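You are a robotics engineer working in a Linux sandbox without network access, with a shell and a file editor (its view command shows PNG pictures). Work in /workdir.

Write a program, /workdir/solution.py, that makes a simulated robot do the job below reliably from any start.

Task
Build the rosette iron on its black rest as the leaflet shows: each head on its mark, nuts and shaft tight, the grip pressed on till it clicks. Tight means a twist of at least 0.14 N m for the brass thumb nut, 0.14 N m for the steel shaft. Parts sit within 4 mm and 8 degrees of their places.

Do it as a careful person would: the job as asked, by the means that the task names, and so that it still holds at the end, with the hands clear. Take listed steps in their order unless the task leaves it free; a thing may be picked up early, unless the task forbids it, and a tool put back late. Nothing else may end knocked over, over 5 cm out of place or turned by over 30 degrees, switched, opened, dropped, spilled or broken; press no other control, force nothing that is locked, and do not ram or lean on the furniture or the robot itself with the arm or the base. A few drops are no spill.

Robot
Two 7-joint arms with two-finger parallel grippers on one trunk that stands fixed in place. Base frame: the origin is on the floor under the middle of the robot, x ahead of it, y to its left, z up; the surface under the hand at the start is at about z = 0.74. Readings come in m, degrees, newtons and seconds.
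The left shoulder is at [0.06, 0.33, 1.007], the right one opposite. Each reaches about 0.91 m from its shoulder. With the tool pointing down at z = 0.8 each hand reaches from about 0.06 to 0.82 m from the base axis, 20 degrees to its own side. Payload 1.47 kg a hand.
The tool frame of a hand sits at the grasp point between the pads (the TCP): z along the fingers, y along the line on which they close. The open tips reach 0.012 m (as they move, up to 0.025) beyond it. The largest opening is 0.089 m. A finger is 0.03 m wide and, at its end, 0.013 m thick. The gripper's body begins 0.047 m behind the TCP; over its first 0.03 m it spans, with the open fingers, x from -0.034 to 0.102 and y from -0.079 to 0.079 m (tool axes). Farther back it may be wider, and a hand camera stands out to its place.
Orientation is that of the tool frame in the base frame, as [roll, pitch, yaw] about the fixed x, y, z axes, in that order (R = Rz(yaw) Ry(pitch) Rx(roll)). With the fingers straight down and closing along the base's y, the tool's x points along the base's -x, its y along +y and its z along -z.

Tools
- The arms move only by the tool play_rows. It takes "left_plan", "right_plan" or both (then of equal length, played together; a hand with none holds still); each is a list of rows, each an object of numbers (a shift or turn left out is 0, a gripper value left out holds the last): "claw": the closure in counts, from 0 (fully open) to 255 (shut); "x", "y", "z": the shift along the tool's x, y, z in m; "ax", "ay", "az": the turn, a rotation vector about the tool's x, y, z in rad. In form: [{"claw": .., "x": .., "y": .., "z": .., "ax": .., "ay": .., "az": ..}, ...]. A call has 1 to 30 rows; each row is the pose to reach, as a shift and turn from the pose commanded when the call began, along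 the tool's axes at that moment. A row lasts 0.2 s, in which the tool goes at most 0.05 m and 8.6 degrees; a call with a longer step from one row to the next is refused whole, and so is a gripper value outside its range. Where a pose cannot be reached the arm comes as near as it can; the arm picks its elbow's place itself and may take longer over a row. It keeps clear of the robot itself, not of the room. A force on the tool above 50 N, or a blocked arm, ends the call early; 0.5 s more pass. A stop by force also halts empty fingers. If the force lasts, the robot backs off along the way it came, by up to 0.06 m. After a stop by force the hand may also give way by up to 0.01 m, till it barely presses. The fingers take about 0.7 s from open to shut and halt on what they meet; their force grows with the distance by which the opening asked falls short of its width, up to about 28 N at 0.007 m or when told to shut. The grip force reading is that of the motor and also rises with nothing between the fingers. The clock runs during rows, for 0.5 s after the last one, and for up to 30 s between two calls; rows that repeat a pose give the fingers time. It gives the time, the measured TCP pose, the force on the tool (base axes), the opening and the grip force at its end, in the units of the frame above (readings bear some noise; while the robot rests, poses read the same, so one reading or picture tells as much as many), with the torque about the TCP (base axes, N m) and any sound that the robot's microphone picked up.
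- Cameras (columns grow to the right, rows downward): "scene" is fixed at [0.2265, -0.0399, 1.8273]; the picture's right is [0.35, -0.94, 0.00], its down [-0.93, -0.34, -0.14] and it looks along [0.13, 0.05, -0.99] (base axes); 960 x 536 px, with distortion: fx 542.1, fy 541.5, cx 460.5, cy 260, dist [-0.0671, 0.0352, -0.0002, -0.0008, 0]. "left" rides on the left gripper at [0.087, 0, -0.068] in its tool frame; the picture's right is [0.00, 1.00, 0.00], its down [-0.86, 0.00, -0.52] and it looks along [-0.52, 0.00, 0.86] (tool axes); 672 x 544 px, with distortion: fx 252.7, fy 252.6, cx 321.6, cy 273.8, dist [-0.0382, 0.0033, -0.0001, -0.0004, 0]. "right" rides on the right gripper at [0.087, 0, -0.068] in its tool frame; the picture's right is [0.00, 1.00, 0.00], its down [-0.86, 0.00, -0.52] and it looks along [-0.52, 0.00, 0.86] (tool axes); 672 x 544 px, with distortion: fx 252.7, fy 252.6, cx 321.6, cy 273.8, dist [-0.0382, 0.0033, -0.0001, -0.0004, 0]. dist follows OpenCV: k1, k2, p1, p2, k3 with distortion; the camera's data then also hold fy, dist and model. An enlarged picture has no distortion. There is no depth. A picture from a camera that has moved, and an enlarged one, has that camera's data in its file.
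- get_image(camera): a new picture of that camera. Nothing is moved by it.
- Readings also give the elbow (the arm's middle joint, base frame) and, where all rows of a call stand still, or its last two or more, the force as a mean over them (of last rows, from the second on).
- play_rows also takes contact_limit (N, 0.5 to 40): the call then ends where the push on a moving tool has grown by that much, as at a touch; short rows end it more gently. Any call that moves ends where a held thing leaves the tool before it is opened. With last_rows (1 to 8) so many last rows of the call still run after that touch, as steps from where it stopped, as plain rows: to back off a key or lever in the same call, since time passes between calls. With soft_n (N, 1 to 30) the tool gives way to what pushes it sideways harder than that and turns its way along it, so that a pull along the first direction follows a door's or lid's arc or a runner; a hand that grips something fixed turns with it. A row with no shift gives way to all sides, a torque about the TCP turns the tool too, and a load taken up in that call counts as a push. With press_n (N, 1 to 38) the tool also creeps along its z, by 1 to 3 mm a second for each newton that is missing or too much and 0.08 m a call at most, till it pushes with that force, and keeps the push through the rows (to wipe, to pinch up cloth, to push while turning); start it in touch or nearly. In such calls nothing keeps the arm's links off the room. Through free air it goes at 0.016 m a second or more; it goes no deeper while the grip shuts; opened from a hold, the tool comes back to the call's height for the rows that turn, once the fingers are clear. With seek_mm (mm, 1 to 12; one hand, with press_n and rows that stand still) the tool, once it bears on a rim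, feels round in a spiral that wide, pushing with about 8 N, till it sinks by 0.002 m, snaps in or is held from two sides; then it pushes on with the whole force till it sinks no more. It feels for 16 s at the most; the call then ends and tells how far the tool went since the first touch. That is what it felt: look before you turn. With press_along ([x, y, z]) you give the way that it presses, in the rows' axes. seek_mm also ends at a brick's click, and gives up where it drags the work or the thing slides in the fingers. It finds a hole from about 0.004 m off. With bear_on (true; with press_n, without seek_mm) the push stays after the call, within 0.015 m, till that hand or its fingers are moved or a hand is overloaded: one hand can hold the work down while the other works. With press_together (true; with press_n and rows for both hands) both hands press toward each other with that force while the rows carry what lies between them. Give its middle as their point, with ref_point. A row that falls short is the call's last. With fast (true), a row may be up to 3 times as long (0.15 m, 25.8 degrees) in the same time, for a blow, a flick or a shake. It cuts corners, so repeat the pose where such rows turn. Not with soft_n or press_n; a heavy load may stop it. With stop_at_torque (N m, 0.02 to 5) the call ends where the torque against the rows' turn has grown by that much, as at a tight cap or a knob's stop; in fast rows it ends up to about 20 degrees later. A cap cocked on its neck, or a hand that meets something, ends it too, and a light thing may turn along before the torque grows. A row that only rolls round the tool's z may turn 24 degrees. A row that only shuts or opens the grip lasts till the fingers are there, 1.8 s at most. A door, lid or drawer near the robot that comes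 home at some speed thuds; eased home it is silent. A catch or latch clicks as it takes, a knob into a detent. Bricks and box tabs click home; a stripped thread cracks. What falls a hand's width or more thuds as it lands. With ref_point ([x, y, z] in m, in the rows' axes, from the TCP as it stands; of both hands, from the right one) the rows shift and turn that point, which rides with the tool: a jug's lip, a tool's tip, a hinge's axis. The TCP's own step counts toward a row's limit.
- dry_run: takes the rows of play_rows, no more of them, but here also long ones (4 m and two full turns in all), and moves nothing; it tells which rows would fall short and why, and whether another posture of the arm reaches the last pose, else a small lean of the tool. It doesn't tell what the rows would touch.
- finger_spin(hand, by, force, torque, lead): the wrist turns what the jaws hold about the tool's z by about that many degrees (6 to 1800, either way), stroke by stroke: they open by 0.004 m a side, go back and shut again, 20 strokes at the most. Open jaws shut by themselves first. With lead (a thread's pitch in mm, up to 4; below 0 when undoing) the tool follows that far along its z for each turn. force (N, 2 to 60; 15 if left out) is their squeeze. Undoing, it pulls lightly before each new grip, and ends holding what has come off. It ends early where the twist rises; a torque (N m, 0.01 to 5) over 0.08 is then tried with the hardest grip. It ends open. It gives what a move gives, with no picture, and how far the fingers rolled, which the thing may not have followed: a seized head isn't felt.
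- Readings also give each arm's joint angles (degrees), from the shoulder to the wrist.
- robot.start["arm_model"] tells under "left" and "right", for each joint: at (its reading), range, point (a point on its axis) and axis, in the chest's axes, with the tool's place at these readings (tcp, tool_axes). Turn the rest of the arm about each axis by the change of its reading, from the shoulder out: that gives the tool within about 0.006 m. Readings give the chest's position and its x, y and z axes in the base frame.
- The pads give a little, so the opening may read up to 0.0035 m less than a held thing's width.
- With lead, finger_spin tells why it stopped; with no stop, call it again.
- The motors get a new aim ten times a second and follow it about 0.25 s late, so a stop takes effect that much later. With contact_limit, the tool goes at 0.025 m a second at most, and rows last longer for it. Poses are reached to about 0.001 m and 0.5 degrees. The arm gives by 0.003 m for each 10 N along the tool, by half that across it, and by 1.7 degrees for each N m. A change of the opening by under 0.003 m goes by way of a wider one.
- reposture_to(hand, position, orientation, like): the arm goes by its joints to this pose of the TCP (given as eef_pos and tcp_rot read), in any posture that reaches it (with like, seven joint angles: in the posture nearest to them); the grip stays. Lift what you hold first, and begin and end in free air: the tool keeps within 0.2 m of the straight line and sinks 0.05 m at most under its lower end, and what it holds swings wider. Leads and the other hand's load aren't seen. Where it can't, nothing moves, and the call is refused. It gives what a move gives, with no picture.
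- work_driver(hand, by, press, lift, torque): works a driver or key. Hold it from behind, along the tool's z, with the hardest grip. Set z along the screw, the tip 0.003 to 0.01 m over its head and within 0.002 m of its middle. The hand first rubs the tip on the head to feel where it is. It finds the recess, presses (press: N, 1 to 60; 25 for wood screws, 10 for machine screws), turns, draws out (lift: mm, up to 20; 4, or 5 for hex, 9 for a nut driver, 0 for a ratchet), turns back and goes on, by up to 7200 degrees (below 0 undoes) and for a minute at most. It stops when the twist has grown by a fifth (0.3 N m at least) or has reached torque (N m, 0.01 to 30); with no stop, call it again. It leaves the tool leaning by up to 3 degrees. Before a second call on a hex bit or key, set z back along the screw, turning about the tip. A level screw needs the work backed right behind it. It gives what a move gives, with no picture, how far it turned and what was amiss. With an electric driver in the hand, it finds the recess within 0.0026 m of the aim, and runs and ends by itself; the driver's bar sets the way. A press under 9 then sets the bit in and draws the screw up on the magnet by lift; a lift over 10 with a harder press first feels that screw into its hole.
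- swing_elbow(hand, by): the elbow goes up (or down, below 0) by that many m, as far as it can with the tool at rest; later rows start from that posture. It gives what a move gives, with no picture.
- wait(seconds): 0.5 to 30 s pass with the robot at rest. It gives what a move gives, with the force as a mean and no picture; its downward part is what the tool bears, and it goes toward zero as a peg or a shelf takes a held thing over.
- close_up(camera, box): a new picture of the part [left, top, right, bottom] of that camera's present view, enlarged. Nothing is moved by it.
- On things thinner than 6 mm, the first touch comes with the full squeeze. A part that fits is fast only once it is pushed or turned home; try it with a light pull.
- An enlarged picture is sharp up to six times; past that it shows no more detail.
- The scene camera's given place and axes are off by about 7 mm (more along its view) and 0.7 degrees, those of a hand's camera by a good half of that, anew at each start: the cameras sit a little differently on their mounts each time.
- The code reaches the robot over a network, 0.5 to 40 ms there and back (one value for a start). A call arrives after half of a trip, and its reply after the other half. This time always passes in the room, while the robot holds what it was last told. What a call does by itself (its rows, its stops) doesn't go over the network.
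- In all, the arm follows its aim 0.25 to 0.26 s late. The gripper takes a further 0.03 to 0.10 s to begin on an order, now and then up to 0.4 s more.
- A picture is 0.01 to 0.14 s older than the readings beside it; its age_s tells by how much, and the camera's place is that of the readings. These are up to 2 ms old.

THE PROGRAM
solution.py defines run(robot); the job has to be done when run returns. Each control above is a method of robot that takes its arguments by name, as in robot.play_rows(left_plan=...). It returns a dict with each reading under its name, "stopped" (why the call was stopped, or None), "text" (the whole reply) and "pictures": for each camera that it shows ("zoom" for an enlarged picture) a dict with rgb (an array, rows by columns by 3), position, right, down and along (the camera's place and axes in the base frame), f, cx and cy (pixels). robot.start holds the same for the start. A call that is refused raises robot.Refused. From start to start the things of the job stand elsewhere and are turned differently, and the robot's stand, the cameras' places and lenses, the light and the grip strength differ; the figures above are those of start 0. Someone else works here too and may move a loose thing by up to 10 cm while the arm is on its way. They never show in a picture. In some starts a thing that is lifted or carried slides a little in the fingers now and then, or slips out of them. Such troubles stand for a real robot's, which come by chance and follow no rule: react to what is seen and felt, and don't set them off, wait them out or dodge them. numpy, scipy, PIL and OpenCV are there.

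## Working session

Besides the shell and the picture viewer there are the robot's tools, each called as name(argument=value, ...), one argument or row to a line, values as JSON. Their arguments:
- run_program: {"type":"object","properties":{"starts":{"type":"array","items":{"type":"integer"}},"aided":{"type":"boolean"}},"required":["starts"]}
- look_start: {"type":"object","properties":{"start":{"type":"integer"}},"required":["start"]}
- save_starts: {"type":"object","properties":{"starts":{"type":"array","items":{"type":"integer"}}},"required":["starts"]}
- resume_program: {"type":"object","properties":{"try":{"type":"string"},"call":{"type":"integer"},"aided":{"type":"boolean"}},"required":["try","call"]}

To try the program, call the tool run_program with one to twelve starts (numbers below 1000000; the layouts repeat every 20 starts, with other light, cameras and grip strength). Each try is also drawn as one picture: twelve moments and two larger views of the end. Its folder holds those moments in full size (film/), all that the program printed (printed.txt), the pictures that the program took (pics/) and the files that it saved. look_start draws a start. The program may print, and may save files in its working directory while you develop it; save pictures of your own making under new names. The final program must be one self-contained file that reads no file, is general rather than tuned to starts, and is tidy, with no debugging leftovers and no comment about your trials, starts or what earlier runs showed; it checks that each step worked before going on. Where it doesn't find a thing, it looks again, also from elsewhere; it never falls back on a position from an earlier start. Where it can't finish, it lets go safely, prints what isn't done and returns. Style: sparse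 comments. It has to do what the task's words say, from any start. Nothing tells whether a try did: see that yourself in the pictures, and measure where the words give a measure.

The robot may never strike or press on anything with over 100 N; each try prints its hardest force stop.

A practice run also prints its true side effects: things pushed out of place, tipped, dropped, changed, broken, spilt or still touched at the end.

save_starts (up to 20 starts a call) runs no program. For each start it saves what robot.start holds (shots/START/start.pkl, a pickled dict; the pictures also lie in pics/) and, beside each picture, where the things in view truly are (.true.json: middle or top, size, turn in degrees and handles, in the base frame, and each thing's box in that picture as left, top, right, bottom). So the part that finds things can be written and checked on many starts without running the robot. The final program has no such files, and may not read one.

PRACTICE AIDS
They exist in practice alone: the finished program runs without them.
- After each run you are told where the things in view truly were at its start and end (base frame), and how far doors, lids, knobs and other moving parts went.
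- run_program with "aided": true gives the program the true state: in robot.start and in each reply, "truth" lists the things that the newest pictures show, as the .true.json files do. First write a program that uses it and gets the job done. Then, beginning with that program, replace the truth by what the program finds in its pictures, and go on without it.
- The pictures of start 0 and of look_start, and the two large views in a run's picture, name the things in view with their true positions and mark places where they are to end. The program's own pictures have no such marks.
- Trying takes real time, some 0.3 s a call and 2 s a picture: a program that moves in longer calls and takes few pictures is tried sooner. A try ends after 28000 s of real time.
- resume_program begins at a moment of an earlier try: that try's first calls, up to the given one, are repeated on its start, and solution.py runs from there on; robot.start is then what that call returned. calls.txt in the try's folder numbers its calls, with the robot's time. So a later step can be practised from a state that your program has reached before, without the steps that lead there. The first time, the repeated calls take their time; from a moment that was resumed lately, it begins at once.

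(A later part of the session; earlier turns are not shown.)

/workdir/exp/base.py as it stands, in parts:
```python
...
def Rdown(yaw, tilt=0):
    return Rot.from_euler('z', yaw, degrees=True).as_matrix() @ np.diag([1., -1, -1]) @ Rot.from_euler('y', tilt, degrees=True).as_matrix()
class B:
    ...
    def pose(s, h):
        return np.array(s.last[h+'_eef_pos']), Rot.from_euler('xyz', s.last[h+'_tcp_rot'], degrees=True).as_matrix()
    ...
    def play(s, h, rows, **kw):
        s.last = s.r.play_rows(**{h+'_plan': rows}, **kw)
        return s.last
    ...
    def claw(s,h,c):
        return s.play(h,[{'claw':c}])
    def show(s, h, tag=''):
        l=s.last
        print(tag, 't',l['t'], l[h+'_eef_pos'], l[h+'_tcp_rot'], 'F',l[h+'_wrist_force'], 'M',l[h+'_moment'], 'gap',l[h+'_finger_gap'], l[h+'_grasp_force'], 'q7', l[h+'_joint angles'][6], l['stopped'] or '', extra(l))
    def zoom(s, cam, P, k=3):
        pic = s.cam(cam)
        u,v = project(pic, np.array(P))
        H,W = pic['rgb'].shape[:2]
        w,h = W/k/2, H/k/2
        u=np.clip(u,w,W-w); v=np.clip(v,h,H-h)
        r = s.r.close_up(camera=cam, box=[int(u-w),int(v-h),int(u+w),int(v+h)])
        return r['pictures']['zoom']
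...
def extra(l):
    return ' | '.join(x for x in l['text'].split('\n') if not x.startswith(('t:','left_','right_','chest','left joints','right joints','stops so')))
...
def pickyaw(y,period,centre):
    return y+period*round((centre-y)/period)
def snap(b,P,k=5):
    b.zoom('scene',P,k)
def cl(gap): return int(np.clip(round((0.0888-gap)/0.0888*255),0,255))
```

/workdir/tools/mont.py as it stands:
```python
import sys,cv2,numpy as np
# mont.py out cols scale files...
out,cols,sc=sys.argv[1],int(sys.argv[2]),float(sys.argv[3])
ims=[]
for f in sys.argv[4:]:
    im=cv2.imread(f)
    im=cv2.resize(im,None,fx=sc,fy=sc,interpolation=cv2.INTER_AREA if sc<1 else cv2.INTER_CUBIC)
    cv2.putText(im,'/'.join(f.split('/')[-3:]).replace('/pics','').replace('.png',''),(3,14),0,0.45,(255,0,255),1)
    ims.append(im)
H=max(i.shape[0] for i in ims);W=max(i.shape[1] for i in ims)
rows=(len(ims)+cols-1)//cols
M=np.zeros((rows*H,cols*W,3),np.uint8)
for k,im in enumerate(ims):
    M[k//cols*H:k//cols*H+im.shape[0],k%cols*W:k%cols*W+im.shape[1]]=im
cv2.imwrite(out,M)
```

```bash
cd /workdir; cat runs/006_start2/printed.txt
```

```text
go           2.2 [-0.4  0.  -0.5] [-0.1 -0.1 -0.1] [39.6, 2.9, -4.0, 116.6, 0.3, 60.5, -94.6]
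wait         3.7 [-0.4 -0.1 -0.3] [0. 0. 0.] [39.6, 2.9, -4.0, 116.5, 0.2, 60.6, -94.5]
wait         5.2 [-0.4 -0.1 -0.3] [0. 0. 0.] [39.6, 2.9, -4.0, 116.5, 0.2, 60.6, -94.5]
wait         6.8 [-0.4 -0.1 -0.3] [0. 0. 0.] [39.6, 2.9, -4.0, 116.5, 0.2, 60.6, -94.5]
null         7.5 [-0.4 -0.1 -0.3] [0. 0. 0.] [39.6, 2.9, -4.0, 116.5, 0.2, 60.6, -94.5]
null         8.2 [-0.4 -0.1 -0.3] [0. 0. 0.] [39.6, 2.9, -4.0, 116.5, 0.2, 60.6, -94.5]
x0.3         9.0 [ 0.5  0.1 -0.4] [0. 0. 0.] [39.5, 3.1, -4.0, 116.3, 0.3, 60.6, -94.6]
x0.3         9.7 [-0.3  0.  -0.3] [0. 0. 0.] [39.5, 3.0, -4.0, 116.4, 0.3, 60.6, -94.6]
x0.3         10.4 [-0.5 -0.1 -0.3] [0. 0. 0.] [39.5, 3.0, -4.0, 116.4, 0.3, 60.6, -94.6]
x0.3         11.2 [-0.9 -0.1 -0.3] [0. 0. 0.] [39.5, 3.0, -4.0, 116.4, 0.3, 60.6, -94.6]
x0.3         11.9 [ 0.5  0.4 -0.3] [0. 0. 0.] [39.5, 3.2, -4.0, 116.1, 0.3, 60.7, -94.7]
x-0.3        12.7 [ 0.6  0.4 -0.3] [0. 0. 0.] [39.5, 3.2, -4.0, 116.1, 0.3, 60.6, -94.7]
x-0.3        13.4 [-0.7  0.2 -0.3] [ 0.   0.  -0.1] [39.5, 3.0, -3.9, 116.4, 0.2, 60.6, -94.6]
x-0.3        14.1 [-0.2  0.3 -0.3] [-0. -0.  0.] [39.5, 3.0, -4.0, 116.4, 0.3, 60.6, -94.6]
x-0.3        14.9 [ 0.1  0.3 -0.3] [-0. -0.  0.] [39.5, 3.0, -4.0, 116.4, 0.3, 60.6, -94.6]
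x-0.3        15.6 [ 0.4  0.2 -0.3] [-0. -0.  0.] [39.5, 3.0, -4.0, 116.4, 0.3, 60.6, -94.6]
y0.3         16.3 [ 0.4 -0.  -0.3] [-0. -0.  0.] [39.5, 3.0, -4.0, 116.4, 0.3, 60.6, -94.6]
y0.3         17.1 [ 0.4 -0.3 -0.3] [-0. -0.  0.] [39.5, 3.0, -4.0, 116.4, 0.3, 60.6, -94.6]
y0.3         17.8 [-0.4 -0.2 -0.2] [-0. -0.  0.] [39.5, 2.8, -4.0, 116.6, 0.2, 60.6, -94.6]
y0.3         18.5 [-0.4 -0.5 -0.2] [-0. -0.  0.] [39.5, 2.8, -4.0, 116.6, 0.2, 60.6, -94.6]
y0.3         19.3 [ 0.3  0.3 -0.4] [-0. -0.  0.] [39.4, 2.8, -4.0, 116.6, 0.2, 60.6, -94.7]
y-0.3        20.0 [ 0.2  0.5 -0.4] [-0. -0.  0.] [39.5, 2.8, -4.0, 116.6, 0.2, 60.6, -94.7]
y-0.3        20.7 [-0.5 -0.3 -0.2] [ 0.   0.  -0.1] [39.5, 2.8, -3.9, 116.6, 0.2, 60.6, -94.6]
y-0.3        21.5 [ 0.4 -0.6 -0.3] [0. 0. 0.] [39.5, 3.0, -3.9, 116.4, 0.3, 60.6, -94.6]
y-0.3        22.2 [ 0.2 -0.  -0.2] [0. 0. 0.] [39.5, 2.9, -3.9, 116.5, 0.2, 60.6, -94.6]
y-0.3        22.9 [ 0.2  0.3 -0.2] [0. 0. 0.] [39.5, 2.9, -3.9, 116.5, 0.2, 60.6, -94.6]
z-3          23.7 [0.4 0.3 0.3] [0. 0. 0.] [39.5, 3.1, -3.9, 116.6, 0.3, 60.3, -94.6]
z-3          24.4 [0.3 0.2 0. ] [0. 0. 0.] [39.5, 3.3, -3.9, 116.9, 0.3, 59.7, -94.6]
z-3          25.1 [0.7 0.1 0.6] [0. 0. 0.] [39.4, 3.5, -3.9, 117.2, 0.3, 59.3, -94.6]
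z-3          25.9 [0.4 0.1 0.4] [0. 0. 0.] [39.4, 3.7, -3.9, 117.5, 0.3, 58.8, -94.6]
z-3          26.6 [ 0.4  0.2 -0.1] [0. 0. 0.] [39.4, 3.9, -3.8, 117.7, 0.3, 58.3, -94.7]
x0.5 z-3     27.4 [ 0.  -0.1 -0.3] [0. 0. 0.] [39.4, 4.1, -3.8, 118.1, 0.3, 57.8, -94.7]
x0.5 z-3     28.1 [-0.1 -0.3  0.7] [0. 0. 0.] [39.3, 4.3, -3.8, 118.2, 0.4, 57.5, -94.7]
x-0.5 z-3    28.8 [ 0.5 -0.2  0.3] [0. 0. 0.] [39.3, 4.6, -3.8, 118.5, 0.4, 56.9, -94.7]
x-0.5 z-3    29.6 [ 0.3  0.4 -0.1] [0. 0. 0.] [39.3, 4.6, -3.7, 119.0, 0.4, 56.3, -94.7]
y0.5 z-3     30.3 [ 0.   0.1 -0.2] [0. 0. 0.] [39.2, 4.8, -3.7, 119.4, 0.4, 55.8, -94.7]
y0.5 z-3     31.1 [0.4 0.1 0.5] [-0.  -0.  -0.1] [39.2, 5.0, -3.7, 119.5, 0.4, 55.5, -94.8]
y-0.5 z-3    31.8 [0.2 0.  0. ] [-0.  -0.  -0.1] [39.2, 5.2, -3.7, 119.8, 0.4, 54.9, -94.8]
y-0.5 z-3    32.5 [ 0.4  0.3 -0.1] [-0. -0.  0.] [39.2, 5.5, -3.6, 120.0, 0.4, 54.5, -94.8]
up           33.4 [ 0.2 -0.9  0.3] [-0.1 -0.1  0. ] [39.1, 4.1, -3.4, 118.2, 0.3, 57.6, -94.5]
down         34.1 [-0.3 -0.1  0.3] [-0. -0.  0.] [38.9, 5.4, -3.3, 120.0, 0.4, 54.5, -94.7]
up           34.9 [-0.3  0.2  0.5] [-0.1 -0.1  0. ] [38.8, 4.0, -3.2, 118.3, 0.3, 57.6, -94.6]
down         35.6 [ 0.2 -0.4  0.3] [-0. -0.  0.] [38.6, 5.6, -3.0, 119.9, 0.4, 54.6, -94.6]
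up           36.4 [ 0.8  0.5 -0.2] [-0.1 -0.1  0. ] [38.4, 4.1, -2.9, 118.2, 0.3, 57.6, -94.7]
down         37.1 [0.3 0.2 0. ] [-0. -0.  0.] [38.3, 5.5, -2.7, 120.0, 0.3, 54.5, -94.7]
up           37.8 [-0.1  0.6  0.2] [-0.1 -0.1  0. ] [38.2, 4.0, -2.6, 118.4, 0.2, 57.5, -94.6]
down slow    40.4 [-0.2 -0.2 -0.1] [-0. -0.  0.] [38.1, 5.5, -2.4, 120.0, 0.3, 54.4, -94.5]
up           41.1 [ 0.3 -0.3 -0.2] [-0.1 -0.1  0. ] [37.9, 4.1, -2.3, 118.3, 0.2, 57.5, -94.5]
down slow    43.6 [ 0.1  0.5 -0.7] [-0. -0.  0.] [37.7, 5.5, -2.2, 120.1, 0.3, 54.4, -94.6]
updiag       44.4 [ 0.3 -0.  -0.6] [-0.1 -0.1 -0.1] [36.7, 4.6, -2.8, 117.8, 0.3, 57.6, -96.3]
down         45.1 [-0.5 -0.1 -0.4] [-0. -0.  0.] [37.5, 5.4, -1.8, 120.2, 0.2, 54.4, -94.4]
updiag       45.9 [-0.6 -0.  -0.7] [-0.1 -0.1 -0.1] [36.5, 4.5, -2.5, 117.9, 0.3, 57.5, -96.2]
down         46.6 [-0.3 -0.1 -0.1] [0. 0. 0.] [37.3, 5.5, -1.6, 120.1, 0.2, 54.5, -94.4]
updiag2      47.3 [-1.4  0.  -1.2] [-0.1 -0.1 -0.1] [38.1, 3.6, -0.6, 119.0, 0.0, 57.3, -92.6]
down         48.0 [-0.4 -0.6 -1. ] [-0.  -0.  -0.1] [37.0, 5.6, -1.3, 120.1, 0.2, 54.3, -94.5]
updiag2      48.8 [-0.2  0.9 -0.7] [-0.1 -0.1  0. ] [37.7, 3.6, -0.5, 119.0, 0.0, 57.3, -92.7]
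down         49.5 [-1.  -0.4  0. ] [-0.  -0.  -0.1] [36.8, 5.4, -1.0, 120.1, 0.2, 54.5, -94.4]
claw         50.6 [-0.9 -0.2 -0.4] [0. 0. 0.] [36.7, 5.5, -1.0, 120.1, 0.2, 54.5, -94.4]
claw         51.8 [-0.9 -0.2 -0.4] [0. 0. 0.] [36.7, 5.5, -1.0, 120.1, 0.2, 54.5, -94.4]
```

```bash
cd /workdir; cat >> exp/base.py <<'EOF'
class A:
    def __init__(s,b,h):
        s.b=b; s.h=h; s.p,s.R=b.pose(h); s.n=1; s.yaw=(b.yaw(h)+100)%360-100 if h=='right' else (b.yaw(h)-150)%360+150
    def sync(s,reset=False):
        if reset: s.n=0
        s.n=min(s.n+1,5); p,R=s.b.pose(s.h)
        s.p=s.p+(p-s.p)/s.n; s.R=s.R@Rot.from_rotvec(Rot.from_matrix(s.R.T@R).as_rotvec()/s.n).as_matrix()
    def go(s,p,yaw=None,step=0.04,claw=None,hold=0,free=True,**kw):
        p=np.array(p,float); yaw=s.yaw if yaw is None else yaw
        if abs(yaw-s.yaw)>160: s.go((p+s.p)/2,(yaw+s.yaw)/2)
        R=Rdown(yaw); d=s.R.T@(p-s.p); w=Rot.from_matrix(s.R.T@R).as_rotvec()
        n=int(max(1,np.ceil(np.linalg.norm(d)/step),np.ceil(np.degrees(np.linalg.norm(w))/8)))
        rows=[dict(zip(['x','y','z','ax','ay','az'],map(float,np.r_[d,w]*i/n))) for i in list(range(1,n+1))+[n]*hold]
        if claw is not None: rows[0]['claw']=claw
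        r=s.b.play(s.h,rows,**kw); s.p,s.R,s.yaw=p,R,yaw
        if r['stopped'] or kw: s.p[2]=s.b.pose(s.h)[0][2]
        elif free: s.sync()
        return r
    def seek(s,mm,n,tag):
        s.b.play(s.h,[{}]*3,press_n=n,seek_mm=mm); s.sync(True); s.show(tag)
    def spin(s,tag,**kw):
        s.b.last=s.b.r.finger_spin(hand=s.h,**kw); s.sync(True); s.yaw=pickyaw(s.b.yaw(s.h),360,s.yaw); s.show(tag)
    def show(s,tag): s.b.show(s.h,tag)
    def fetch(s,P,yaw,z,gap,tag):
        s.go([*P[:2],0.93],yaw,claw=cl(gap)); s.go([*P[:2],z+0.01],step=0.03); s.go([*P[:2],z],step=0.005)
        s.b.claw(s.h,255); s.show('grip '+tag); s.go([*P[:2],0.93])
EOF
cat > exp/e5.py <<'EOF'
def run(robot):
    b=B(robot); l,r=A(b,'left'),A(b,'right')
    rest=np.array([0.45,-0.01,0.749])
    r.go([0.35,-0.4,1.0],150)
    heads={'wheel':([0.472,0.196,0.745],-47,45,(.04,-.04)),'heart':([0.48,0.347,0.745],112,360,(-.04,-.04)),'flower':([0.626,0.229,0.74],-113,60,(.04,.04)),'star':([0.624,0.121,0.74],179,72,(-.04,.04))}
    for n,(P,yaw,per,off) in heads.items():
        P=np.array(P); turn=pickyaw(-90-yaw,per,0)
        y0=220 if turn>=-20 else 200-turn
        if n=='heart': P[:2]-=0.004*np.array([-np.sin(np.radians(yaw)),np.cos(np.radians(yaw))])*-0.5
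        l.fetch(P,y0,P[2]+0.0445,0.04,n)
        T=rest+np.r_[off,0.0445]
        l.go([*T[:2],0.9],y0+turn); l.go(T+[0,0,0.008],step=0.03); l.show('above')
        l.go(T+[0,0,-0.003],step=0.002,contact_limit=3); l.show('down')
        if b.pose('left')[0][2]>T[2]+0.002: l.seek(4,8,'seek')
        b.claw('left',cl(0.03)); l.go([*l.p[:2],0.92],step=0.03)
    l.go([0.35,0.45,1.0],220)
    r.fetch([0.483,-0.293],103,0.748+0.006+0.0243,0.04,'cross')
    r.go([*rest[:2],0.93],90); r.go([*rest[:2],0.815+0.0303+0.004],step=0.03); r.show('above'); snap(b,rest+[0,0,0.05],4)
    b.zoom('right',rest+[0,0,0.05],1.3)
    r.go([*rest[:2],0.795+0.0303-0.003],step=0.002,contact_limit=3); r.show('down'); snap(b,rest+[0,0,0.05],4)
EOF
cat exp/base.py exp/e5.py > solution.py
```

```text
(no output)
```

run_program(
  starts=[2],
)

```text
start 2: the program ran to its end; ended at 110 s after 55 calls; force stops 2, the hardest at 53 N; side effects: iron cross is still touched; picture: runs/007_start2/film.png
truly, at the start (base frame, m): star head middle [0.624, 0.121, 0.773], turned 179.0 degrees; heart head middle [0.48, 0.347, 0.778], turned 112.0 degrees; wheel head middle [0.472, 0.196, 0.778], turned -47.0 degrees; flower head middle [0.626, 0.229, 0.773], turned -113.0 degrees; steel cross middle [0.483, -0.293, 0.763], turned -77.0 degrees; copper splash guard middle [0.63, -0.056, 0.745], turned 54.0 degrees; brass thumb nut middle [0.454, 0.116, 0.746], turned -141.0 degrees; brass thumb nut middle [0.527, -0.4, 0.754], turned -41.0 degrees; brass thumb nut middle [0.515, -0.122, 0.746], turned 115.0 degrees; brass thumb nut middle [0.636, -0.358, 0.754], turned -40.0 degrees; steel shaft middle [0.587, -0.256, 0.799], turned -77.0 degrees; wooden grip middle [0.595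, 0.034, 0.782], turned -45.0 degrees; green silicone mat middle [0.461, 0.263, 0.742], turned -90.0 degrees; green drying board middle [0.492, -0.291, 0.759], turned -77.0 degrees; black iron rest middle [0.45, -0.01, 0.746], turned -90.0 degrees; yellow mould pin middle [0.546, -0.505, 0.78], turned -90.0 degrees
truly, at the end (base frame, m): star head middle [0.41, 0.029, 0.782], turned -158.0 degrees; heart head middle [0.408, -0.05, 0.782], turned -90.0 degrees; wheel head middle [0.49, -0.05, 0.782], turned -52.0 degrees; flower head middle [0.49, 0.031, 0.782], turned -90.0 degrees; steel cross middle [0.45, -0.01, 0.829], turned -90.0 degrees; copper splash guard middle [0.63, -0.056, 0.745], turned 54.0 degrees; brass thumb nut middle [0.454, 0.116, 0.746], turned -141.0 degrees; brass thumb nut middle [0.527, -0.4, 0.754], turned -41.0 degrees; brass thumb nut middle [0.515, -0.122, 0.746], turned 115.0 degrees; brass thumb nut middle [0.636, -0.358, 0.754], turned -40.0 degrees; steel shaft middle [0.587, -0.256, 0.799], turned -77.0 degrees; wooden grip middle [0.595, 0.034, 0.782], turned -45.0 degrees; black iron rest middle [0.45, -0.01, 0.746], turned -90.0 degrees; green silicone mat middle [0.461, 0.263, 0.742], turned -90.0 degrees; green drying board middle [0.492, -0.291, 0.759], turned -77.0 degrees; iron leaflet middle [0.815, -0.049, 0.873], turned -100.0 degrees
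 as the tool got stopped in row 6 (left hand): the force on the tool changed by as much as was asked; the commanded pose now lies on the row's line, as far along as the tool got
grip flower t 52.9 [0.6255, 0.2293, 0.7839] [179.9, -0.2, -139.8] F [-0.4, -0.5, -0.7] M [-0.02, 0.0, -0.01] gap 0.0121 27.8 q7 -125.2  
above t 59.2 [0.4899, 0.0301, 0.8007] [-179.9, 0.1, -116.9] F [0.7, 0.7, -1.2] M [0.01, 0.0, -0.01] gap 0.0121 27.7 q7 -75.6  
down t 61.0 [0.4901, 0.0305, 0.7929] [-179.9, 0.1, -116.8] F [0.1, -0.5, 0.3] M [0.04, 0.03, -0.01] gap 0.0121 28.0 q7 -75.4 stopped in row 6 (left hand): the force on the tool changed by as much as was asked; the commanded pose now lies on the row's line, as far along as the tool got stopped in row 6 (left hand): the force on the tool changed by as much as was asked; the commanded pose now lies on the row's line, as far along as the tool got
grip star t 68.8 [0.624, 0.1207, 0.7847] [-180.0, 0.1, -139.9] F [1.4, -0.1, 0.8] M [-0.02, -0.01, 0.01] gap 0.0114 27.7 q7 -112.7  
above t 73.2 [0.4105, 0.03, 0.8023] [179.8, -0.1, -121.1] F [0.3, 0.3, -0.8] M [-0.01, 0.0, -0.01] gap 0.0114 28.0 q7 -74.2  
down t 74.8 [0.4103, 0.0295, 0.7962] [179.8, -0.2, -121.1] F [0.5, 0.0, -0.9] M [0.02, 0.03, -0.02] gap 0.0114 27.5 q7 -73.8 stopped in row 5 (left hand): the force on the tool changed by as much as was asked; the commanded pose now lies on the row's line, as far along as the tool got stopped in row 5 (left hand): the force on the tool changed by as much as was asked; the commanded pose now lies on the row's line, as far along as the tool got
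seek t 91.9 [0.4079, 0.0302, 0.7931] [-179.4, -1.0, -117.6] F [-0.7, -8.3, 7.2] M [-0.2, -0.02, 0.05] gap 0.0114 28.2 q7 -71.0  the left tool went since the first touch: [-0.0018, 0.0008, -0.0004]
grip cross t 103.3 [0.4827, -0.2927, 0.7783] [179.9, -0.2, 103.1] F [-0.3, 0.0, -1.0] M [0.05, -0.02, -0.01] gap 0.0201 27.7 q7 -118.5  
above t 108.1 [0.45, -0.01, 0.8491] [-179.8, 0.0, 90.1] F [0.2, 0.0, -1.1] M [0.0, 0.02, 0.0] gap 0.0201 27.4 q7 -63.8  
down t 109.7 [0.4498, -0.0093, 0.8447] [-179.8, 0.0, 90.1] F [-0.5, 0.3, -2.5] M [0.0, -0.01, -0.01] gap 0.0201 27.8 q7 -64.0 stopped in row 5 (right hand): the force on the tool changed by as much as was asked; the commanded pose now lies on the row's line, as far along as the tool got stopped in row 5 (right hand): the force on the tool changed by as much as was asked; the commanded pose now lies on the row's line, as far along as the tool got
```

```bash
cd /workdir; tail -1 runs/007_start2/calls.txt; python3 tools/mont.py v/a.png 3 0.65 runs/007_start2/pics/*zoom.png; cut -c1-130 runs/007_start2/printed.txt | head
```

```text
55 109.7 s close_up
grip wheel t 8.4 [0.4733, 0.1979, 0.8102] [178.0, 0.1, -139.5] F [-0.6, -0.2, -0.7] M [-0.01, -0.02, 0.01] gap 0.0119 27.9 q7 -122
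above t 13.7 [0.4923, -0.048, 0.8052] [178.9, 0.0, -137.7] F [-7.8, 5.8, 14.0] M [0.13, 0.17, 0.01] gap 0.0119 27.5 q7 -97.7  
down t 15.4 [0.4921, -0.0476, 0.7991] [179.3, 0.2, -138.1] F [-0.9, 0.2, 0.3] M [0.05, 0.05, -0.01] gap 0.0119 27.7 q7 -97.9 stopp
seek t 23.3 [0.4878, -0.0488, 0.8] [-179.3, 0.2, -138.2] F [0.9, -1.2, 1.1] M [0.05, 0.0, 0.02] gap 0.0119 28.0 q7 -97.4 stopped i
grip heart t 32.8 [0.4781, 0.3454, 0.7892] [179.8, 0.2, -139.9] F [-0.6, 0.7, -0.4] M [-0.04, -0.01, 0.0] gap 0.0115 28.0 q7 -146.
above t 40.0 [0.4112, -0.05, 0.8012] [-179.9, -0.2, 17.8] F [0.0, -0.1, -0.1] M [-0.01, 0.05, 0.0] gap 0.0115 28.0 q7 68.3  
down t 41.9 [0.4104, -0.0505, 0.7928] [-179.9, -0.2, 17.8] F [0.1, 1.0, 0.4] M [-0.02, -0.02, -0.01] gap 0.0115 27.4 q7 68.5 stopp
grip flower t 52.9 [0.6255, 0.2293, 0.7839] [179.9, -0.2, -139.8] F [-0.4, -0.5, -0.7] M [-0.02, 0.0, -0.01] gap 0.0121 27.8 q7 -1
above t 59.2 [0.4899, 0.0301, 0.8007] [-179.9, 0.1, -116.9] F [0.7, 0.7, -1.2] M [0.01, 0.0, -0.01] gap 0.0121 27.7 q7 -75.6  
down t 61.0 [0.4901, 0.0305, 0.7929] [-179.9, 0.1, -116.8] F [0.1, -0.5, 0.3] M [0.04, 0.03, -0.01] gap 0.0121 28.0 q7 -75.4 stopp
```

View /workdir/v/a.png

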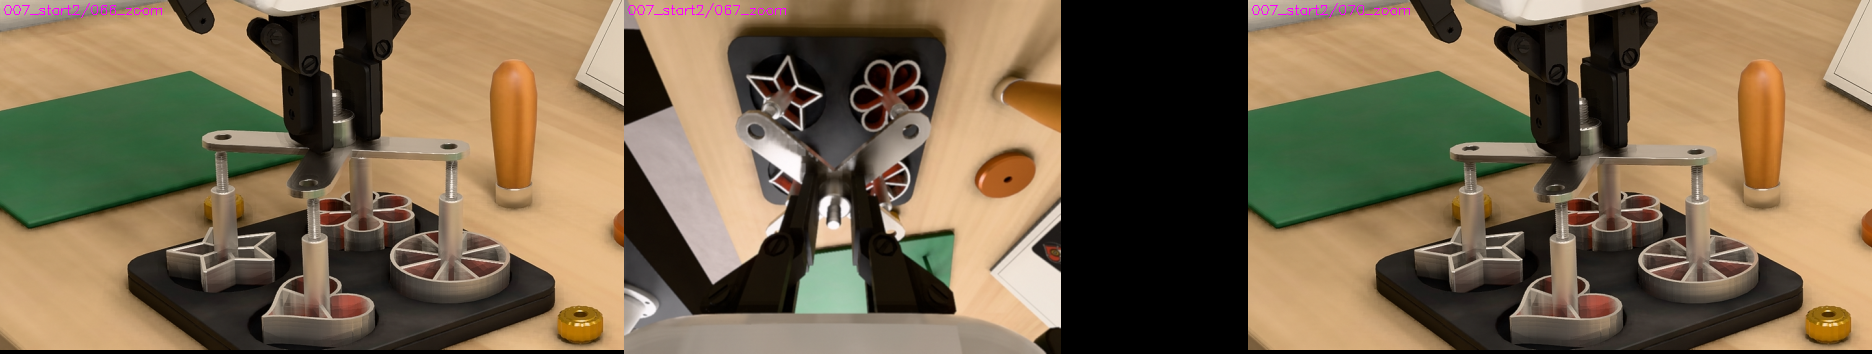

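```bash
cd /workdir; head -16 runs/007_start2/calls.txt; head -4 runs/007_start2/printed.txt | cut -c 130-500; ls runs/007_start2/pics runs/007_start2/film| grep png | tr '\n' ' '; python3 tools/mont.py v/a.png 2 1 runs/007_start2/pics/07*zoom.png runs/007_start2/film/0[012]*.png
```

```text
1 2.1 s play_rows
2 3.7 s play_rows
3 5.4 s play_rows
4 7.3 s play_rows
5 8.4 s play_rows
6 10.3 s play_rows
7 12.4 s play_rows
8 13.7 s play_rows
9 15.4 s play_rows
10 23.3 s play_rows
11 24.9 s play_rows
12 26.6 s play_rows
13 29.2 s play_rows
14 30.7 s play_rows
15 31.6 s play_rows
16 32.8 s play_rows
2.6  

ped in row 6 (left hand): the force on the tool changed by as much as was asked; the commanded pose now lies on the row's line, as far along as the tool got stopped in row 6 (left hand): the force on the tool changed by as much as was asked; the commanded pose now lies on the row's line, as far along as the tool got
in row 3 (left hand): it sank and bears again, or is held from two sides; the commanded pose is now the measured one the left tool went since the first touch: [-0.0043, -0.001, 0.0008] | stopped in row 3 (left hand): it sank and bears again, or is held from two sides; the commanded pose is now the measured one
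00_0s.png 01_5s.png 02_23s.png 03_29s.png 04_44s.png 05_51s.png 06_63s.png 07_69s.png 08_92s.png 09_98s.png 10_110s.png 11_110s.png 000_left.png 000_right.png 000_scene.png 066_zoom.png 067_zoom.png 070_zoom.png 
```

View /workdir/v/a.png

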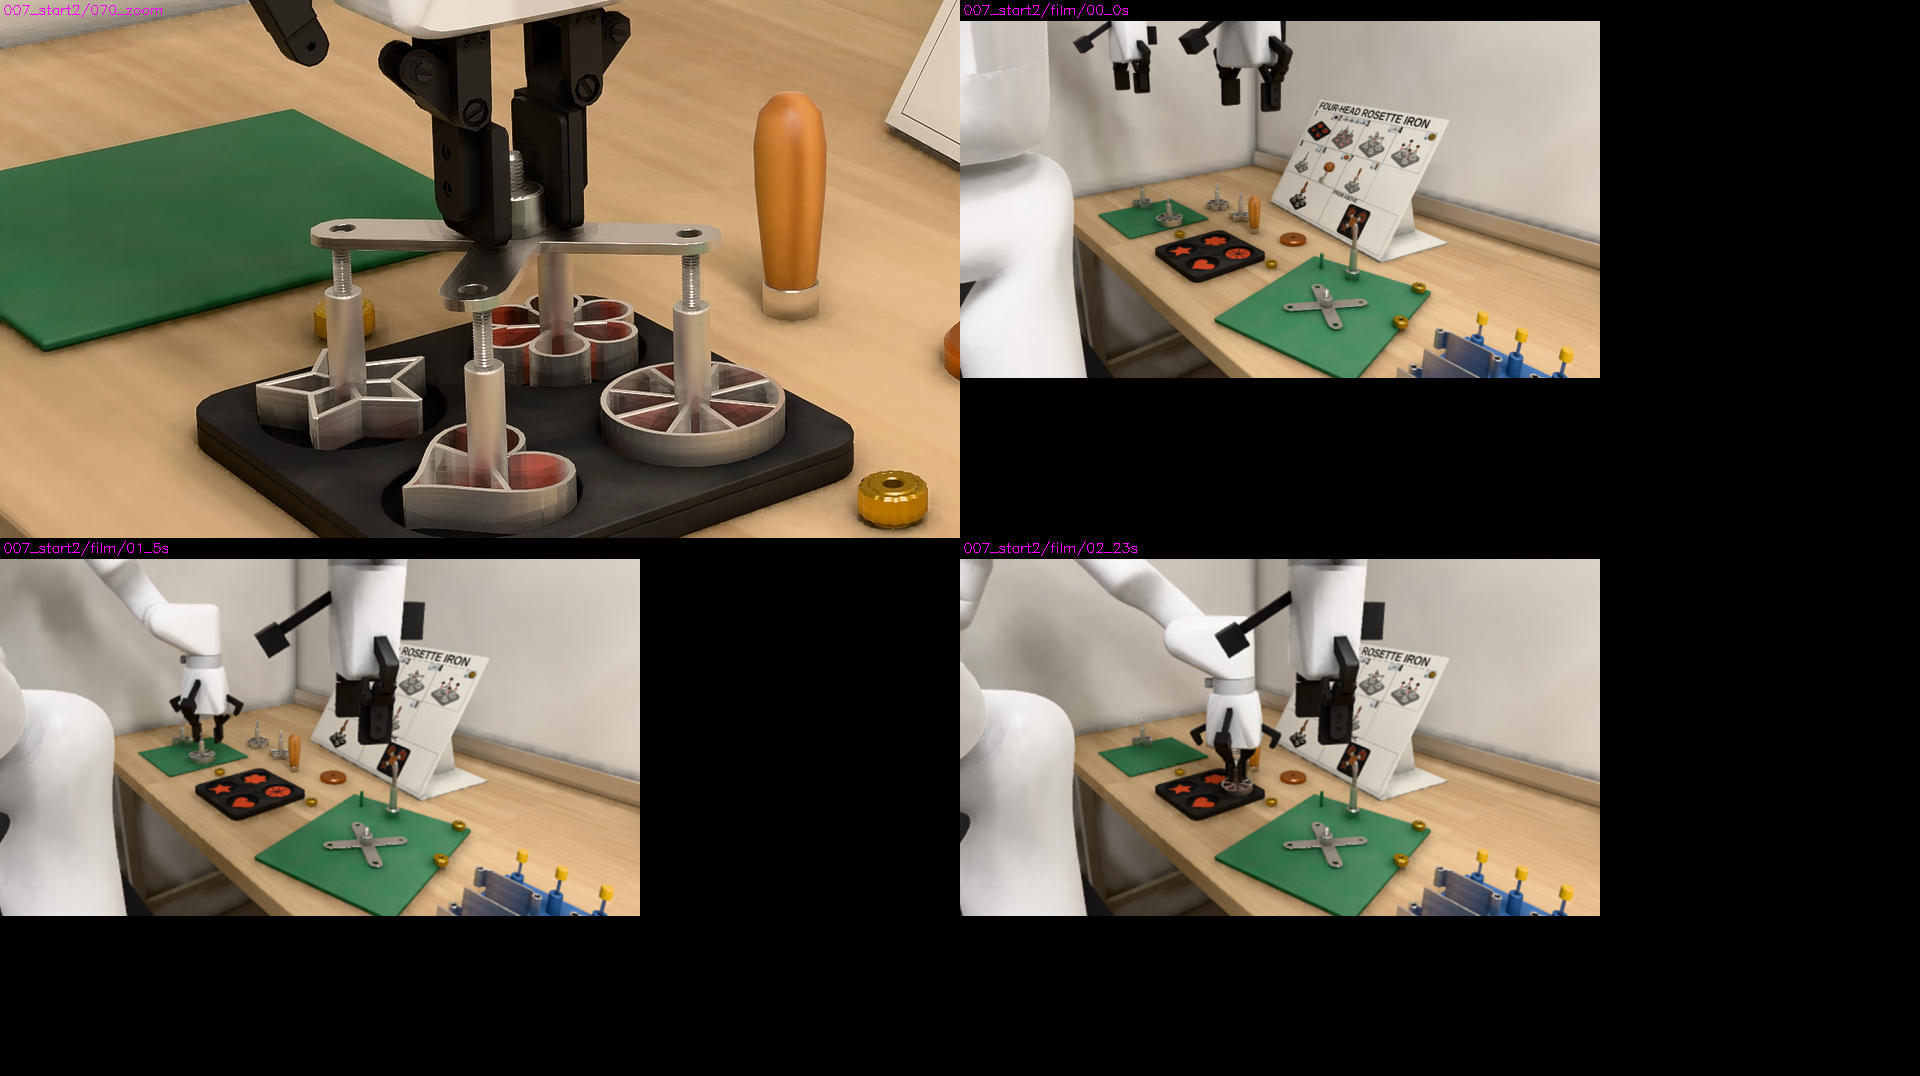

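```bash
cd /workdir; cat > exp/e6.py <<'EOF'
def run(robot):
    b=B(robot); r=A(b,'right')
    rest=np.array([0.45,-0.01,0.749]); h='right'
    r.seek(4,8,'seek'); snap(b,rest+[0,0,0.05],5)
    b.claw(h,cl(0.035)); r.go([*rest[:2],0.93],step=0.03)
    r.fetch([0.515,-0.122],120,0.74+0.003+0.0243,0.04,'nut')
    b.zoom(h,b.pose(h)[0]+[0,0,-0.02],4)
    T=rest+[0.04,-0.04,0]
    r.go([*T[:2],0.9],135); r.go([*T[:2],0.815+0.0273+0.004],step=0.03); r.show('above'); b.zoom(h,b.pose(h)[0]+[0,0,-0.02],4)
    r.go([*T[:2],0.815+0.0273-0.008],step=0.002,contact_limit=3); r.show('down'); snap(b,T+[0,0,0.06],6)
    r.spin('spin',by=720,lead=1.0,torque=0.2); snap(b,T+[0,0,0.06],6)
EOF
cat exp/base.py exp/e6.py > solution.py
```

```text
(no output)
```

resume_program(
  try="007_start2",
  call=55,
)

```text
start 2: the program crashed; ended at 118 s after 1 calls; force stops 2, the hardest at 53 N; side effects: iron cross is still touched; picture: runs/008_start2/film.png
truly, at the start (base frame, m): star head middle [0.624, 0.121, 0.773], turned 179.0 degrees; heart head middle [0.48, 0.347, 0.778], turned 112.0 degrees; wheel head middle [0.472, 0.196, 0.778], turned -47.0 degrees; flower head middle [0.626, 0.229, 0.773], turned -113.0 degrees; steel cross middle [0.483, -0.293, 0.763], turned -77.0 degrees; copper splash guard middle [0.63, -0.056, 0.745], turned 54.0 degrees; brass thumb nut middle [0.454, 0.116, 0.746], turned -141.0 degrees; brass thumb nut middle [0.527, -0.4, 0.754], turned -41.0 degrees; brass thumb nut middle [0.515, -0.122, 0.746], turned 115.0 degrees; brass thumb nut middle [0.636, -0.358, 0.754], turned -40.0 degrees; steel shaft middle [0.587, -0.256, 0.799], turned -77.0 degrees; wooden grip middle [0.595, 0.034, 0.782], turned -45.0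 degrees; green silicone mat middle [0.461, 0.263, 0.742], turned -90.0 degrees; green drying board middle [0.492, -0.291, 0.759], turned -77.0 degrees; black iron rest middle [0.45, -0.01, 0.746], turned -90.0 degrees; yellow mould pin middle [0.546, -0.505, 0.78], turned -90.0 degrees
truly, at the end (base frame, m): star head middle [0.41, 0.028, 0.782], turned -159.0 degrees; heart head middle [0.48, 0.351, 0.778], turned 110.0 degrees; wheel head middle [0.489, -0.049, 0.782], turned -37.0 degrees; flower head middle [0.487, 0.035, 0.785], turned -93.0 degrees; steel cross middle [0.448, -0.009, 0.81], turned -89.0 degrees; copper splash guard middle [0.63, -0.056, 0.745], turned 54.0 degrees; brass thumb nut middle [0.454, 0.116, 0.746], turned -141.0 degrees; brass thumb nut middle [0.527, -0.4, 0.754], turned -41.0 degrees; brass thumb nut middle [0.515, -0.122, 0.746], turned 115.0 degrees; brass thumb nut middle [0.636, -0.358, 0.754], turned -40.0 degrees; steel shaft middle [0.587, -0.256, 0.799], turned -77.0 degrees; wooden grip middle [0.595, 0.034, 0.782], turned -45.0 degrees; black iron rest middle [0.45, -0.01, 0.746], turned -90.0 degrees; green silicone mat middle [0.461, 0.263, 0.742], turned -90.0 degrees; green drying board middle [0.492, -0.291, 0.759], turned -77.0 degrees; iron leaflet middle [0.815, -0.049, 0.873], turned -100.0 degrees
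seek t 118.3 [0.4471, -0.0085, 0.8252] [178.3, -0.8, 90.6] F [-0.1, -0.4, -2.2] M [-0.03, -0.02, 0.01] gap 0.02 28.5 q7 -65.4 stopped in row 3 (right hand): it sank and bears again, or is held from two sides; the commanded pose is now the measured one the right tool went since the first touch: [-0.0035, 0.0008, -0.0201] | stopped in row 3 (right hand): it sank and bears again, or is held from two sides; the commanded pose is now the measured one
Traceback (most recent call last):
  File "solution.py", line 118, in run
    r.seek(4,8,'seek'); snap(b,rest+[0,0,0.05],5)
                        ~~~~^^^^^^^^^^^^^^^^^^^^^
  File "solution.py", line 87, in snap
    b.zoom('scene',P,k)
    ~~~~~~^^^^^^^^^^^^^
  File "solution.py", line 38, in zoom
    pic = s.cam(cam)
  File "solution.py", line 46, in cam
    pic = dict(s.r.start['pictures'][cam]) if not hasattr(s,'pics') else dict(s.pics[cam])
               ~~~~~~~~~~~~~~~~~~~~~^^^^^
KeyError: 'scene'
```

```bash
cd /workdir; D=$(ls -d runs/008*); tail -1 $D/calls.txt; python3 tools/mont.py v/a.png 3 0.65 $D/pics/*zoom.png
```

```text
56 118.3 s play_rows
```

View /workdir/v/a.png

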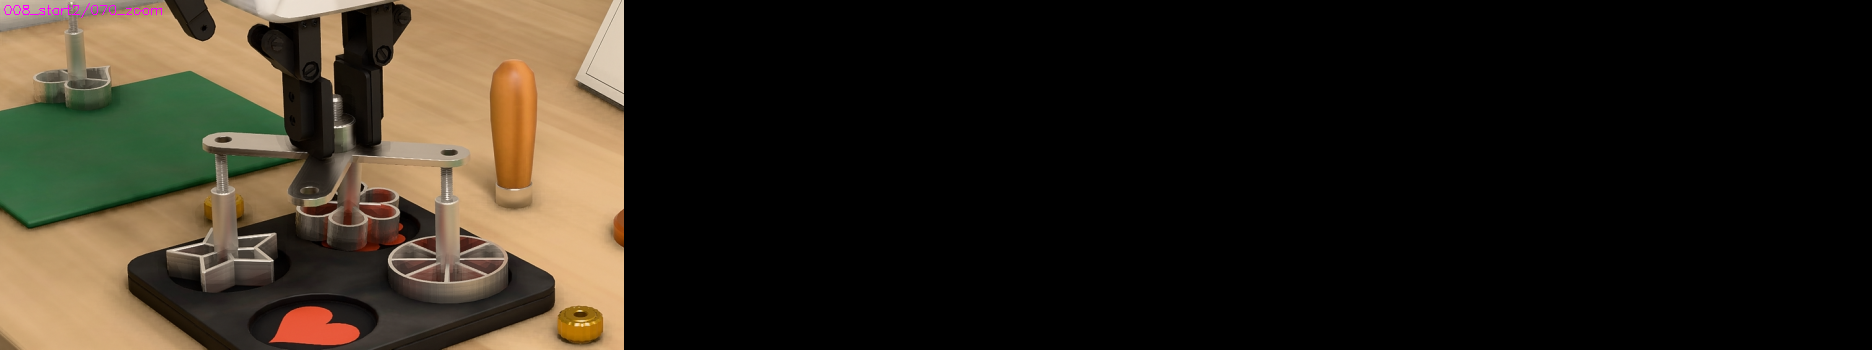

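```bash
cd /workdir; python3 - <<'EOF'
s=open('exp/base.py').read()
s=s.replace("l['stopped'] or '', extra(l))","extra(l)[:330])")
open('exp/base.py','w').write(s)
EOF
cat > exp/e6.py <<'EOF'
def run(robot):
    b=B(robot); l,r=A(b,'left'),A(b,'right')
    l.go([0.35,0.45,1.0],220); h='right'
    X=np.array([0.483,-0.293,0.748])
    r.fetch([0.587,-0.256],120,0.748+0.003+0.0243+0.045,0.04,'shaft') if 0 else None
    r.go([0.587,-0.256,0.95],120,claw=cl(0.04)); r.go([0.587,-0.256,0.748+0.025+0.0245],step=0.02,contact_limit=8); r.show('at shaft')
    b.claw(h,255); r.show('grip shaft'); r.go([0.587,-0.256,0.83],step=0.01); snap(b,[0.587,-0.256,0.79],5); r.go([0.587,-0.256,0.9])
    b.zoom(h,b.pose(h)[0]+[0,0,-0.02],1.5)
    z=0.778+0.0495
    r.go([*X[:2],0.9],100); r.go([*X[:2],z+0.004],step=0.03); r.show('above')
    r.go([*X[:2],z-0.014],step=0.002,contact_limit=3); r.show('down'); snap(b,X+[0,0,0.04],6)
    r.seek(4,8,'seek'); snap(b,X+[0,0,0.04],6)
    r.spin('spin',by=720,lead=1.25,torque=0.2); snap(b,X+[0,0,0.04],6)
    r.spin('spin',by=1800,lead=1.25,torque=0.2); snap(b,X+[0,0,0.04],6)
    r.go([*r.p[:2],0.97]); r.go([0.35,-0.45,1.0],120)
    h='left'
    l.fetch([0.454,0.116],250,0.74+0.003+0.0243,0.04,'nut')
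    b.zoom(h,b.pose(h)[0]+[0,0,-0.02],4)
    T=np.array([0.626,0.229,0.74])
    l.go([*T[:2],0.9],250); l.go([*T[:2],0.806+0.0273+0.004],step=0.03); l.show('above'); b.zoom(h,b.pose(h)[0]+[0,0,-0.02],4)
    l.go([*T[:2],0.806+0.0273-0.012],step=0.002,contact_limit=3); l.show('down'); snap(b,T+[0,0,0.06],6)
    l.seek(4,8,'seek'); snap(b,T+[0,0,0.06],6)
    l.spin('spin',by=720,lead=1.0,torque=0.2); snap(b,T+[0,0,0.06],6)
EOF
cat exp/base.py exp/e6.py > solution.py
```

```text
(no output)
```

run_program(
  starts=[2],
)

```text
start 2: the program ran to its end; ended at 237 s after 35 calls; force stops 1, the hardest at 55 N; side effects: none; picture: runs/009_start2/film.png
truly, at the start (base frame, m): star head middle [0.624, 0.121, 0.773], turned 179.0 degrees; heart head middle [0.48, 0.347, 0.778], turned 112.0 degrees; wheel head middle [0.472, 0.196, 0.778], turned -47.0 degrees; flower head middle [0.626, 0.229, 0.773], turned -113.0 degrees; steel cross middle [0.483, -0.293, 0.763], turned -77.0 degrees; copper splash guard middle [0.63, -0.056, 0.745], turned 54.0 degrees; brass thumb nut middle [0.454, 0.116, 0.746], turned -141.0 degrees; brass thumb nut middle [0.527, -0.4, 0.754], turned -41.0 degrees; brass thumb nut middle [0.515, -0.122, 0.746], turned 115.0 degrees; brass thumb nut middle [0.636, -0.358, 0.754], turned -40.0 degrees; steel shaft middle [0.587, -0.256, 0.799], turned -77.0 degrees; wooden grip middle [0.595, 0.034, 0.782], turned -45.0 degrees; green silicone mat middle [0.461, 0.263, 0.742], turned -90.0 degrees; green drying board middle [0.492, -0.291, 0.759], turned -77.0 degrees; black iron rest middle [0.45, -0.01, 0.746], turned -90.0 degrees; yellow mould pin middle [0.546, -0.505, 0.78], turned -90.0 degrees
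truly, at the end (base frame, m): star head middle [0.624, 0.121, 0.773], turned 179.0 degrees; heart head middle [0.48, 0.347, 0.778], turned 112.0 degrees; wheel head middle [0.472, 0.196, 0.778], turned -47.0 degrees; flower head middle [0.628, 0.23, 0.773], turned -32.0 degrees; steel cross middle [0.492, -0.291, 0.763], turned 55.0 degrees; copper splash guard middle [0.63, -0.056, 0.745], turned 54.0 degrees; brass thumb nut middle [0.628, 0.23, 0.802], turned -146.0 degrees; brass thumb nut middle [0.528, -0.4, 0.754], turned -41.0 degrees; brass thumb nut middle [0.515, -0.122, 0.746], turned 115.0 degrees; brass thumb nut middle [0.637, -0.358, 0.754], turned -40.0 degrees; steel shaft middle [0.492, -0.291, 0.817], turned 62.0 degrees; wooden grip middle [0.595, 0.034, 0.782], turned -45.0 degrees; green silicone mat middle [0.461, 0.263, 0.742], turned -90.0 degrees; long mould wall middle [0.37, -0.58, 0.779], turned -90.0 degrees; short mould wall middle [0.472, -0.525, 0.779], turned -90.0 degrees; long mould wall middle [0.42, -0.58, 0.779], turned -90.0 degrees
1.3 [0.5882, -0.256, 0.8033] [179.7, 0.0, 119.8] F [0.1, -0.2, 0.6] M [0.0, -0.05, 0.0] gap 0.0395 0.1 q7 -137.3 the left forearm leant on something, up to 21 N | stopped in row 8 (right hand): the force on the tool changed by as much as was asked; the commanded pose now lies on the row's line, as far along as the tool got
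grip shaft t 12.4 [0.5873, -0.2556, 0.8034] [179.6, 0.0, 119.8] F [-0.3, 0.1, -0.7] M [0.0, -0.03, 0.01] gap 0.0127 27.9 q7 -137.3 the left forearm leant on something, up to 8 N
above t 18.7 [0.492, -0.292, 0.8518] [179.8, -0.3, 99.8] F [-0.2, -0.8, 1.0] M [-0.07, 0.1, 0.01] gap 0.0075 28.0 q7 -107.9 the left forearm leant on something, up to 12 N | stopped in row 3 (right hand): the force on the tool passed its limit at 55 N (the readings are from after the stop); the commanded pose is now the measured one
down t 19.6 [0.4923, -0.292, 0.8519] [179.7, -0.3, 99.8] F [0.7, 0.4, 0.6] M [-0.05, 0.01, 0.02] gap 0.0075 28.1 q7 -107.8 the left forearm leant on something, up to 4 N | stopped in row 2 (right hand): the force on the tool changed by as much as was asked; the commanded pose now lies on the row's line, as far along as the tool got
seek t 36.9 [0.4922, -0.2912, 0.8519] [179.8, -0.2, 100.2] F [-2.7, -2.6, 10.4] M [-0.08, 0.11, -0.04] gap 0.0075 27.9 q7 -106.0 the right tool went since the first touch: [-0.0004, 0.0008, 0.0001]
spin t 77.2 [0.4941, -0.2897, 0.8505] [-179.9, 0.3, -80.8] F [1.4, -0.3, 0.3] M [-0.02, -0.02, -0.02] gap 0.0134 0.0 q7 80.6 fingers rolled: 720.0 | strokes: 5
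spin t 154.2 [0.4922, -0.2894, 0.8479] [179.9, 0.3, -103.2] F [-0.7, -0.2, -0.2] M [0.02, -0.05, 0.01] gap 0.0134 0.0 q7 107.4 fingers rolled: 1101.0 | strokes: 9 | stopped: it turns too hard, or the strokes slip, at about 0.07 N m
grip nut t 165.8 [0.4531, 0.1152, 0.766] [179.8, -0.1, -110.1] F [-0.2, 0.2, 1.2] M [-0.05, 0.01, 0.03] gap 0.0204 27.7 q7 -81.6 
above t 170.4 [0.6259, 0.2281, 0.8378] [-179.9, 0.1, -110.0] F [0.9, 0.2, 0.7] M [-0.03, 0.01, 0.02] gap 0.0204 27.7 q7 -102.7 
down t 172.8 [0.6258, 0.2291, 0.8222] [-179.9, 0.0, -110.0] F [0.3, 0.4, 0.1] M [-0.01, 0.02, -0.01] gap 0.0204 27.9 q7 -102.9 
seek t 190.0 [0.6262, 0.2304, 0.8191] [-179.9, 0.2, -110.8] F [-2.8, 1.7, 9.6] M [0.0, 0.03, -0.01] gap 0.0204 27.3 q7 -103.2 the left tool went since the first touch: [-0.0001, 0.0012, -0.0029]
spin t 236.7 [0.627, 0.2268, 0.8189] [179.7, 0.4, -109.8] F [0.1, -0.3, 0.3] M [0.01, -0.03, 0.0] gap 0.0314 0.1 q7 -91.0 fingers rolled: 720.0 | strokes: 6
```

```bash
cd /workdir; D=$(ls -d runs/009*); tail -1 $D/calls.txt; head -8 $D/printed.txt; python3 tools/mont.py v/a.png 3 0.65 $D/pics/*zoom.png
```

```text
35 236.7 s close_up
at shaft t 11.3 [0.5882, -0.256, 0.8033] [179.7, 0.0, 119.8] F [0.1, -0.2, 0.6] M [0.0, -0.05, 0.0] gap 0.0395 0.1 q7 -137.3 the left forearm leant on something, up to 21 N | stopped in row 8 (right hand): the force on the tool changed by as much as was asked; the commanded pose now lies on the row's line, as far along as the tool got
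grip shaft t 12.4 [0.5873, -0.2556, 0.8034] [179.6, 0.0, 119.8] F [-0.3, 0.1, -0.7] M [0.0, -0.03, 0.01] gap 0.0127 27.9 q7 -137.3 the left forearm leant on something, up to 8 N
above t 18.7 [0.492, -0.292, 0.8518] [179.8, -0.3, 99.8] F [-0.2, -0.8, 1.0] M [-0.07, 0.1, 0.01] gap 0.0075 28.0 q7 -107.9 the left forearm leant on something, up to 12 N | stopped in row 3 (right hand): the force on the tool passed its limit at 55 N (the readings are from after the stop); the commanded pose is now the measured one
down t 19.6 [0.4923, -0.292, 0.8519] [179.7, -0.3, 99.8] F [0.7, 0.4, 0.6] M [-0.05, 0.01, 0.02] gap 0.0075 28.1 q7 -107.8 the left forearm leant on something, up to 4 N | stopped in row 2 (right hand): the force on the tool changed by as much as was asked; the commanded pose now lies on the row's line, as far along as the tool got
seek t 36.9 [0.4922, -0.2912, 0.8519] [179.8, -0.2, 100.2] F [-2.7, -2.6, 10.4] M [-0.08, 0.11, -0.04] gap 0.0075 27.9 q7 -106.0 the right tool went since the first touch: [-0.0004, 0.0008, 0.0001]
spin t 77.2 [0.4941, -0.2897, 0.8505] [-179.9, 0.3, -80.8] F [1.4, -0.3, 0.3] M [-0.02, -0.02, -0.02] gap 0.0134 0.0 q7 80.6 fingers rolled: 720.0 | strokes: 5
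spin t 154.2 [0.4922, -0.2894, 0.8479] [179.9, 0.3, -103.2] F [-0.7, -0.2, -0.2] M [0.02, -0.05, 0.01] gap 0.0134 0.0 q7 107.4 fingers rolled: 1101.0 | strokes: 9 | stopped: it turns too hard, or the strokes slip, at about 0.07 N m
grip nut t 165.8 [0.4531, 0.1152, 0.766] [179.8, -0.1, -110.1] F [-0.2, 0.2, 1.2] M [-0.05, 0.01, 0.03] gap 0.0204 27.7 q7 -81.6 
```

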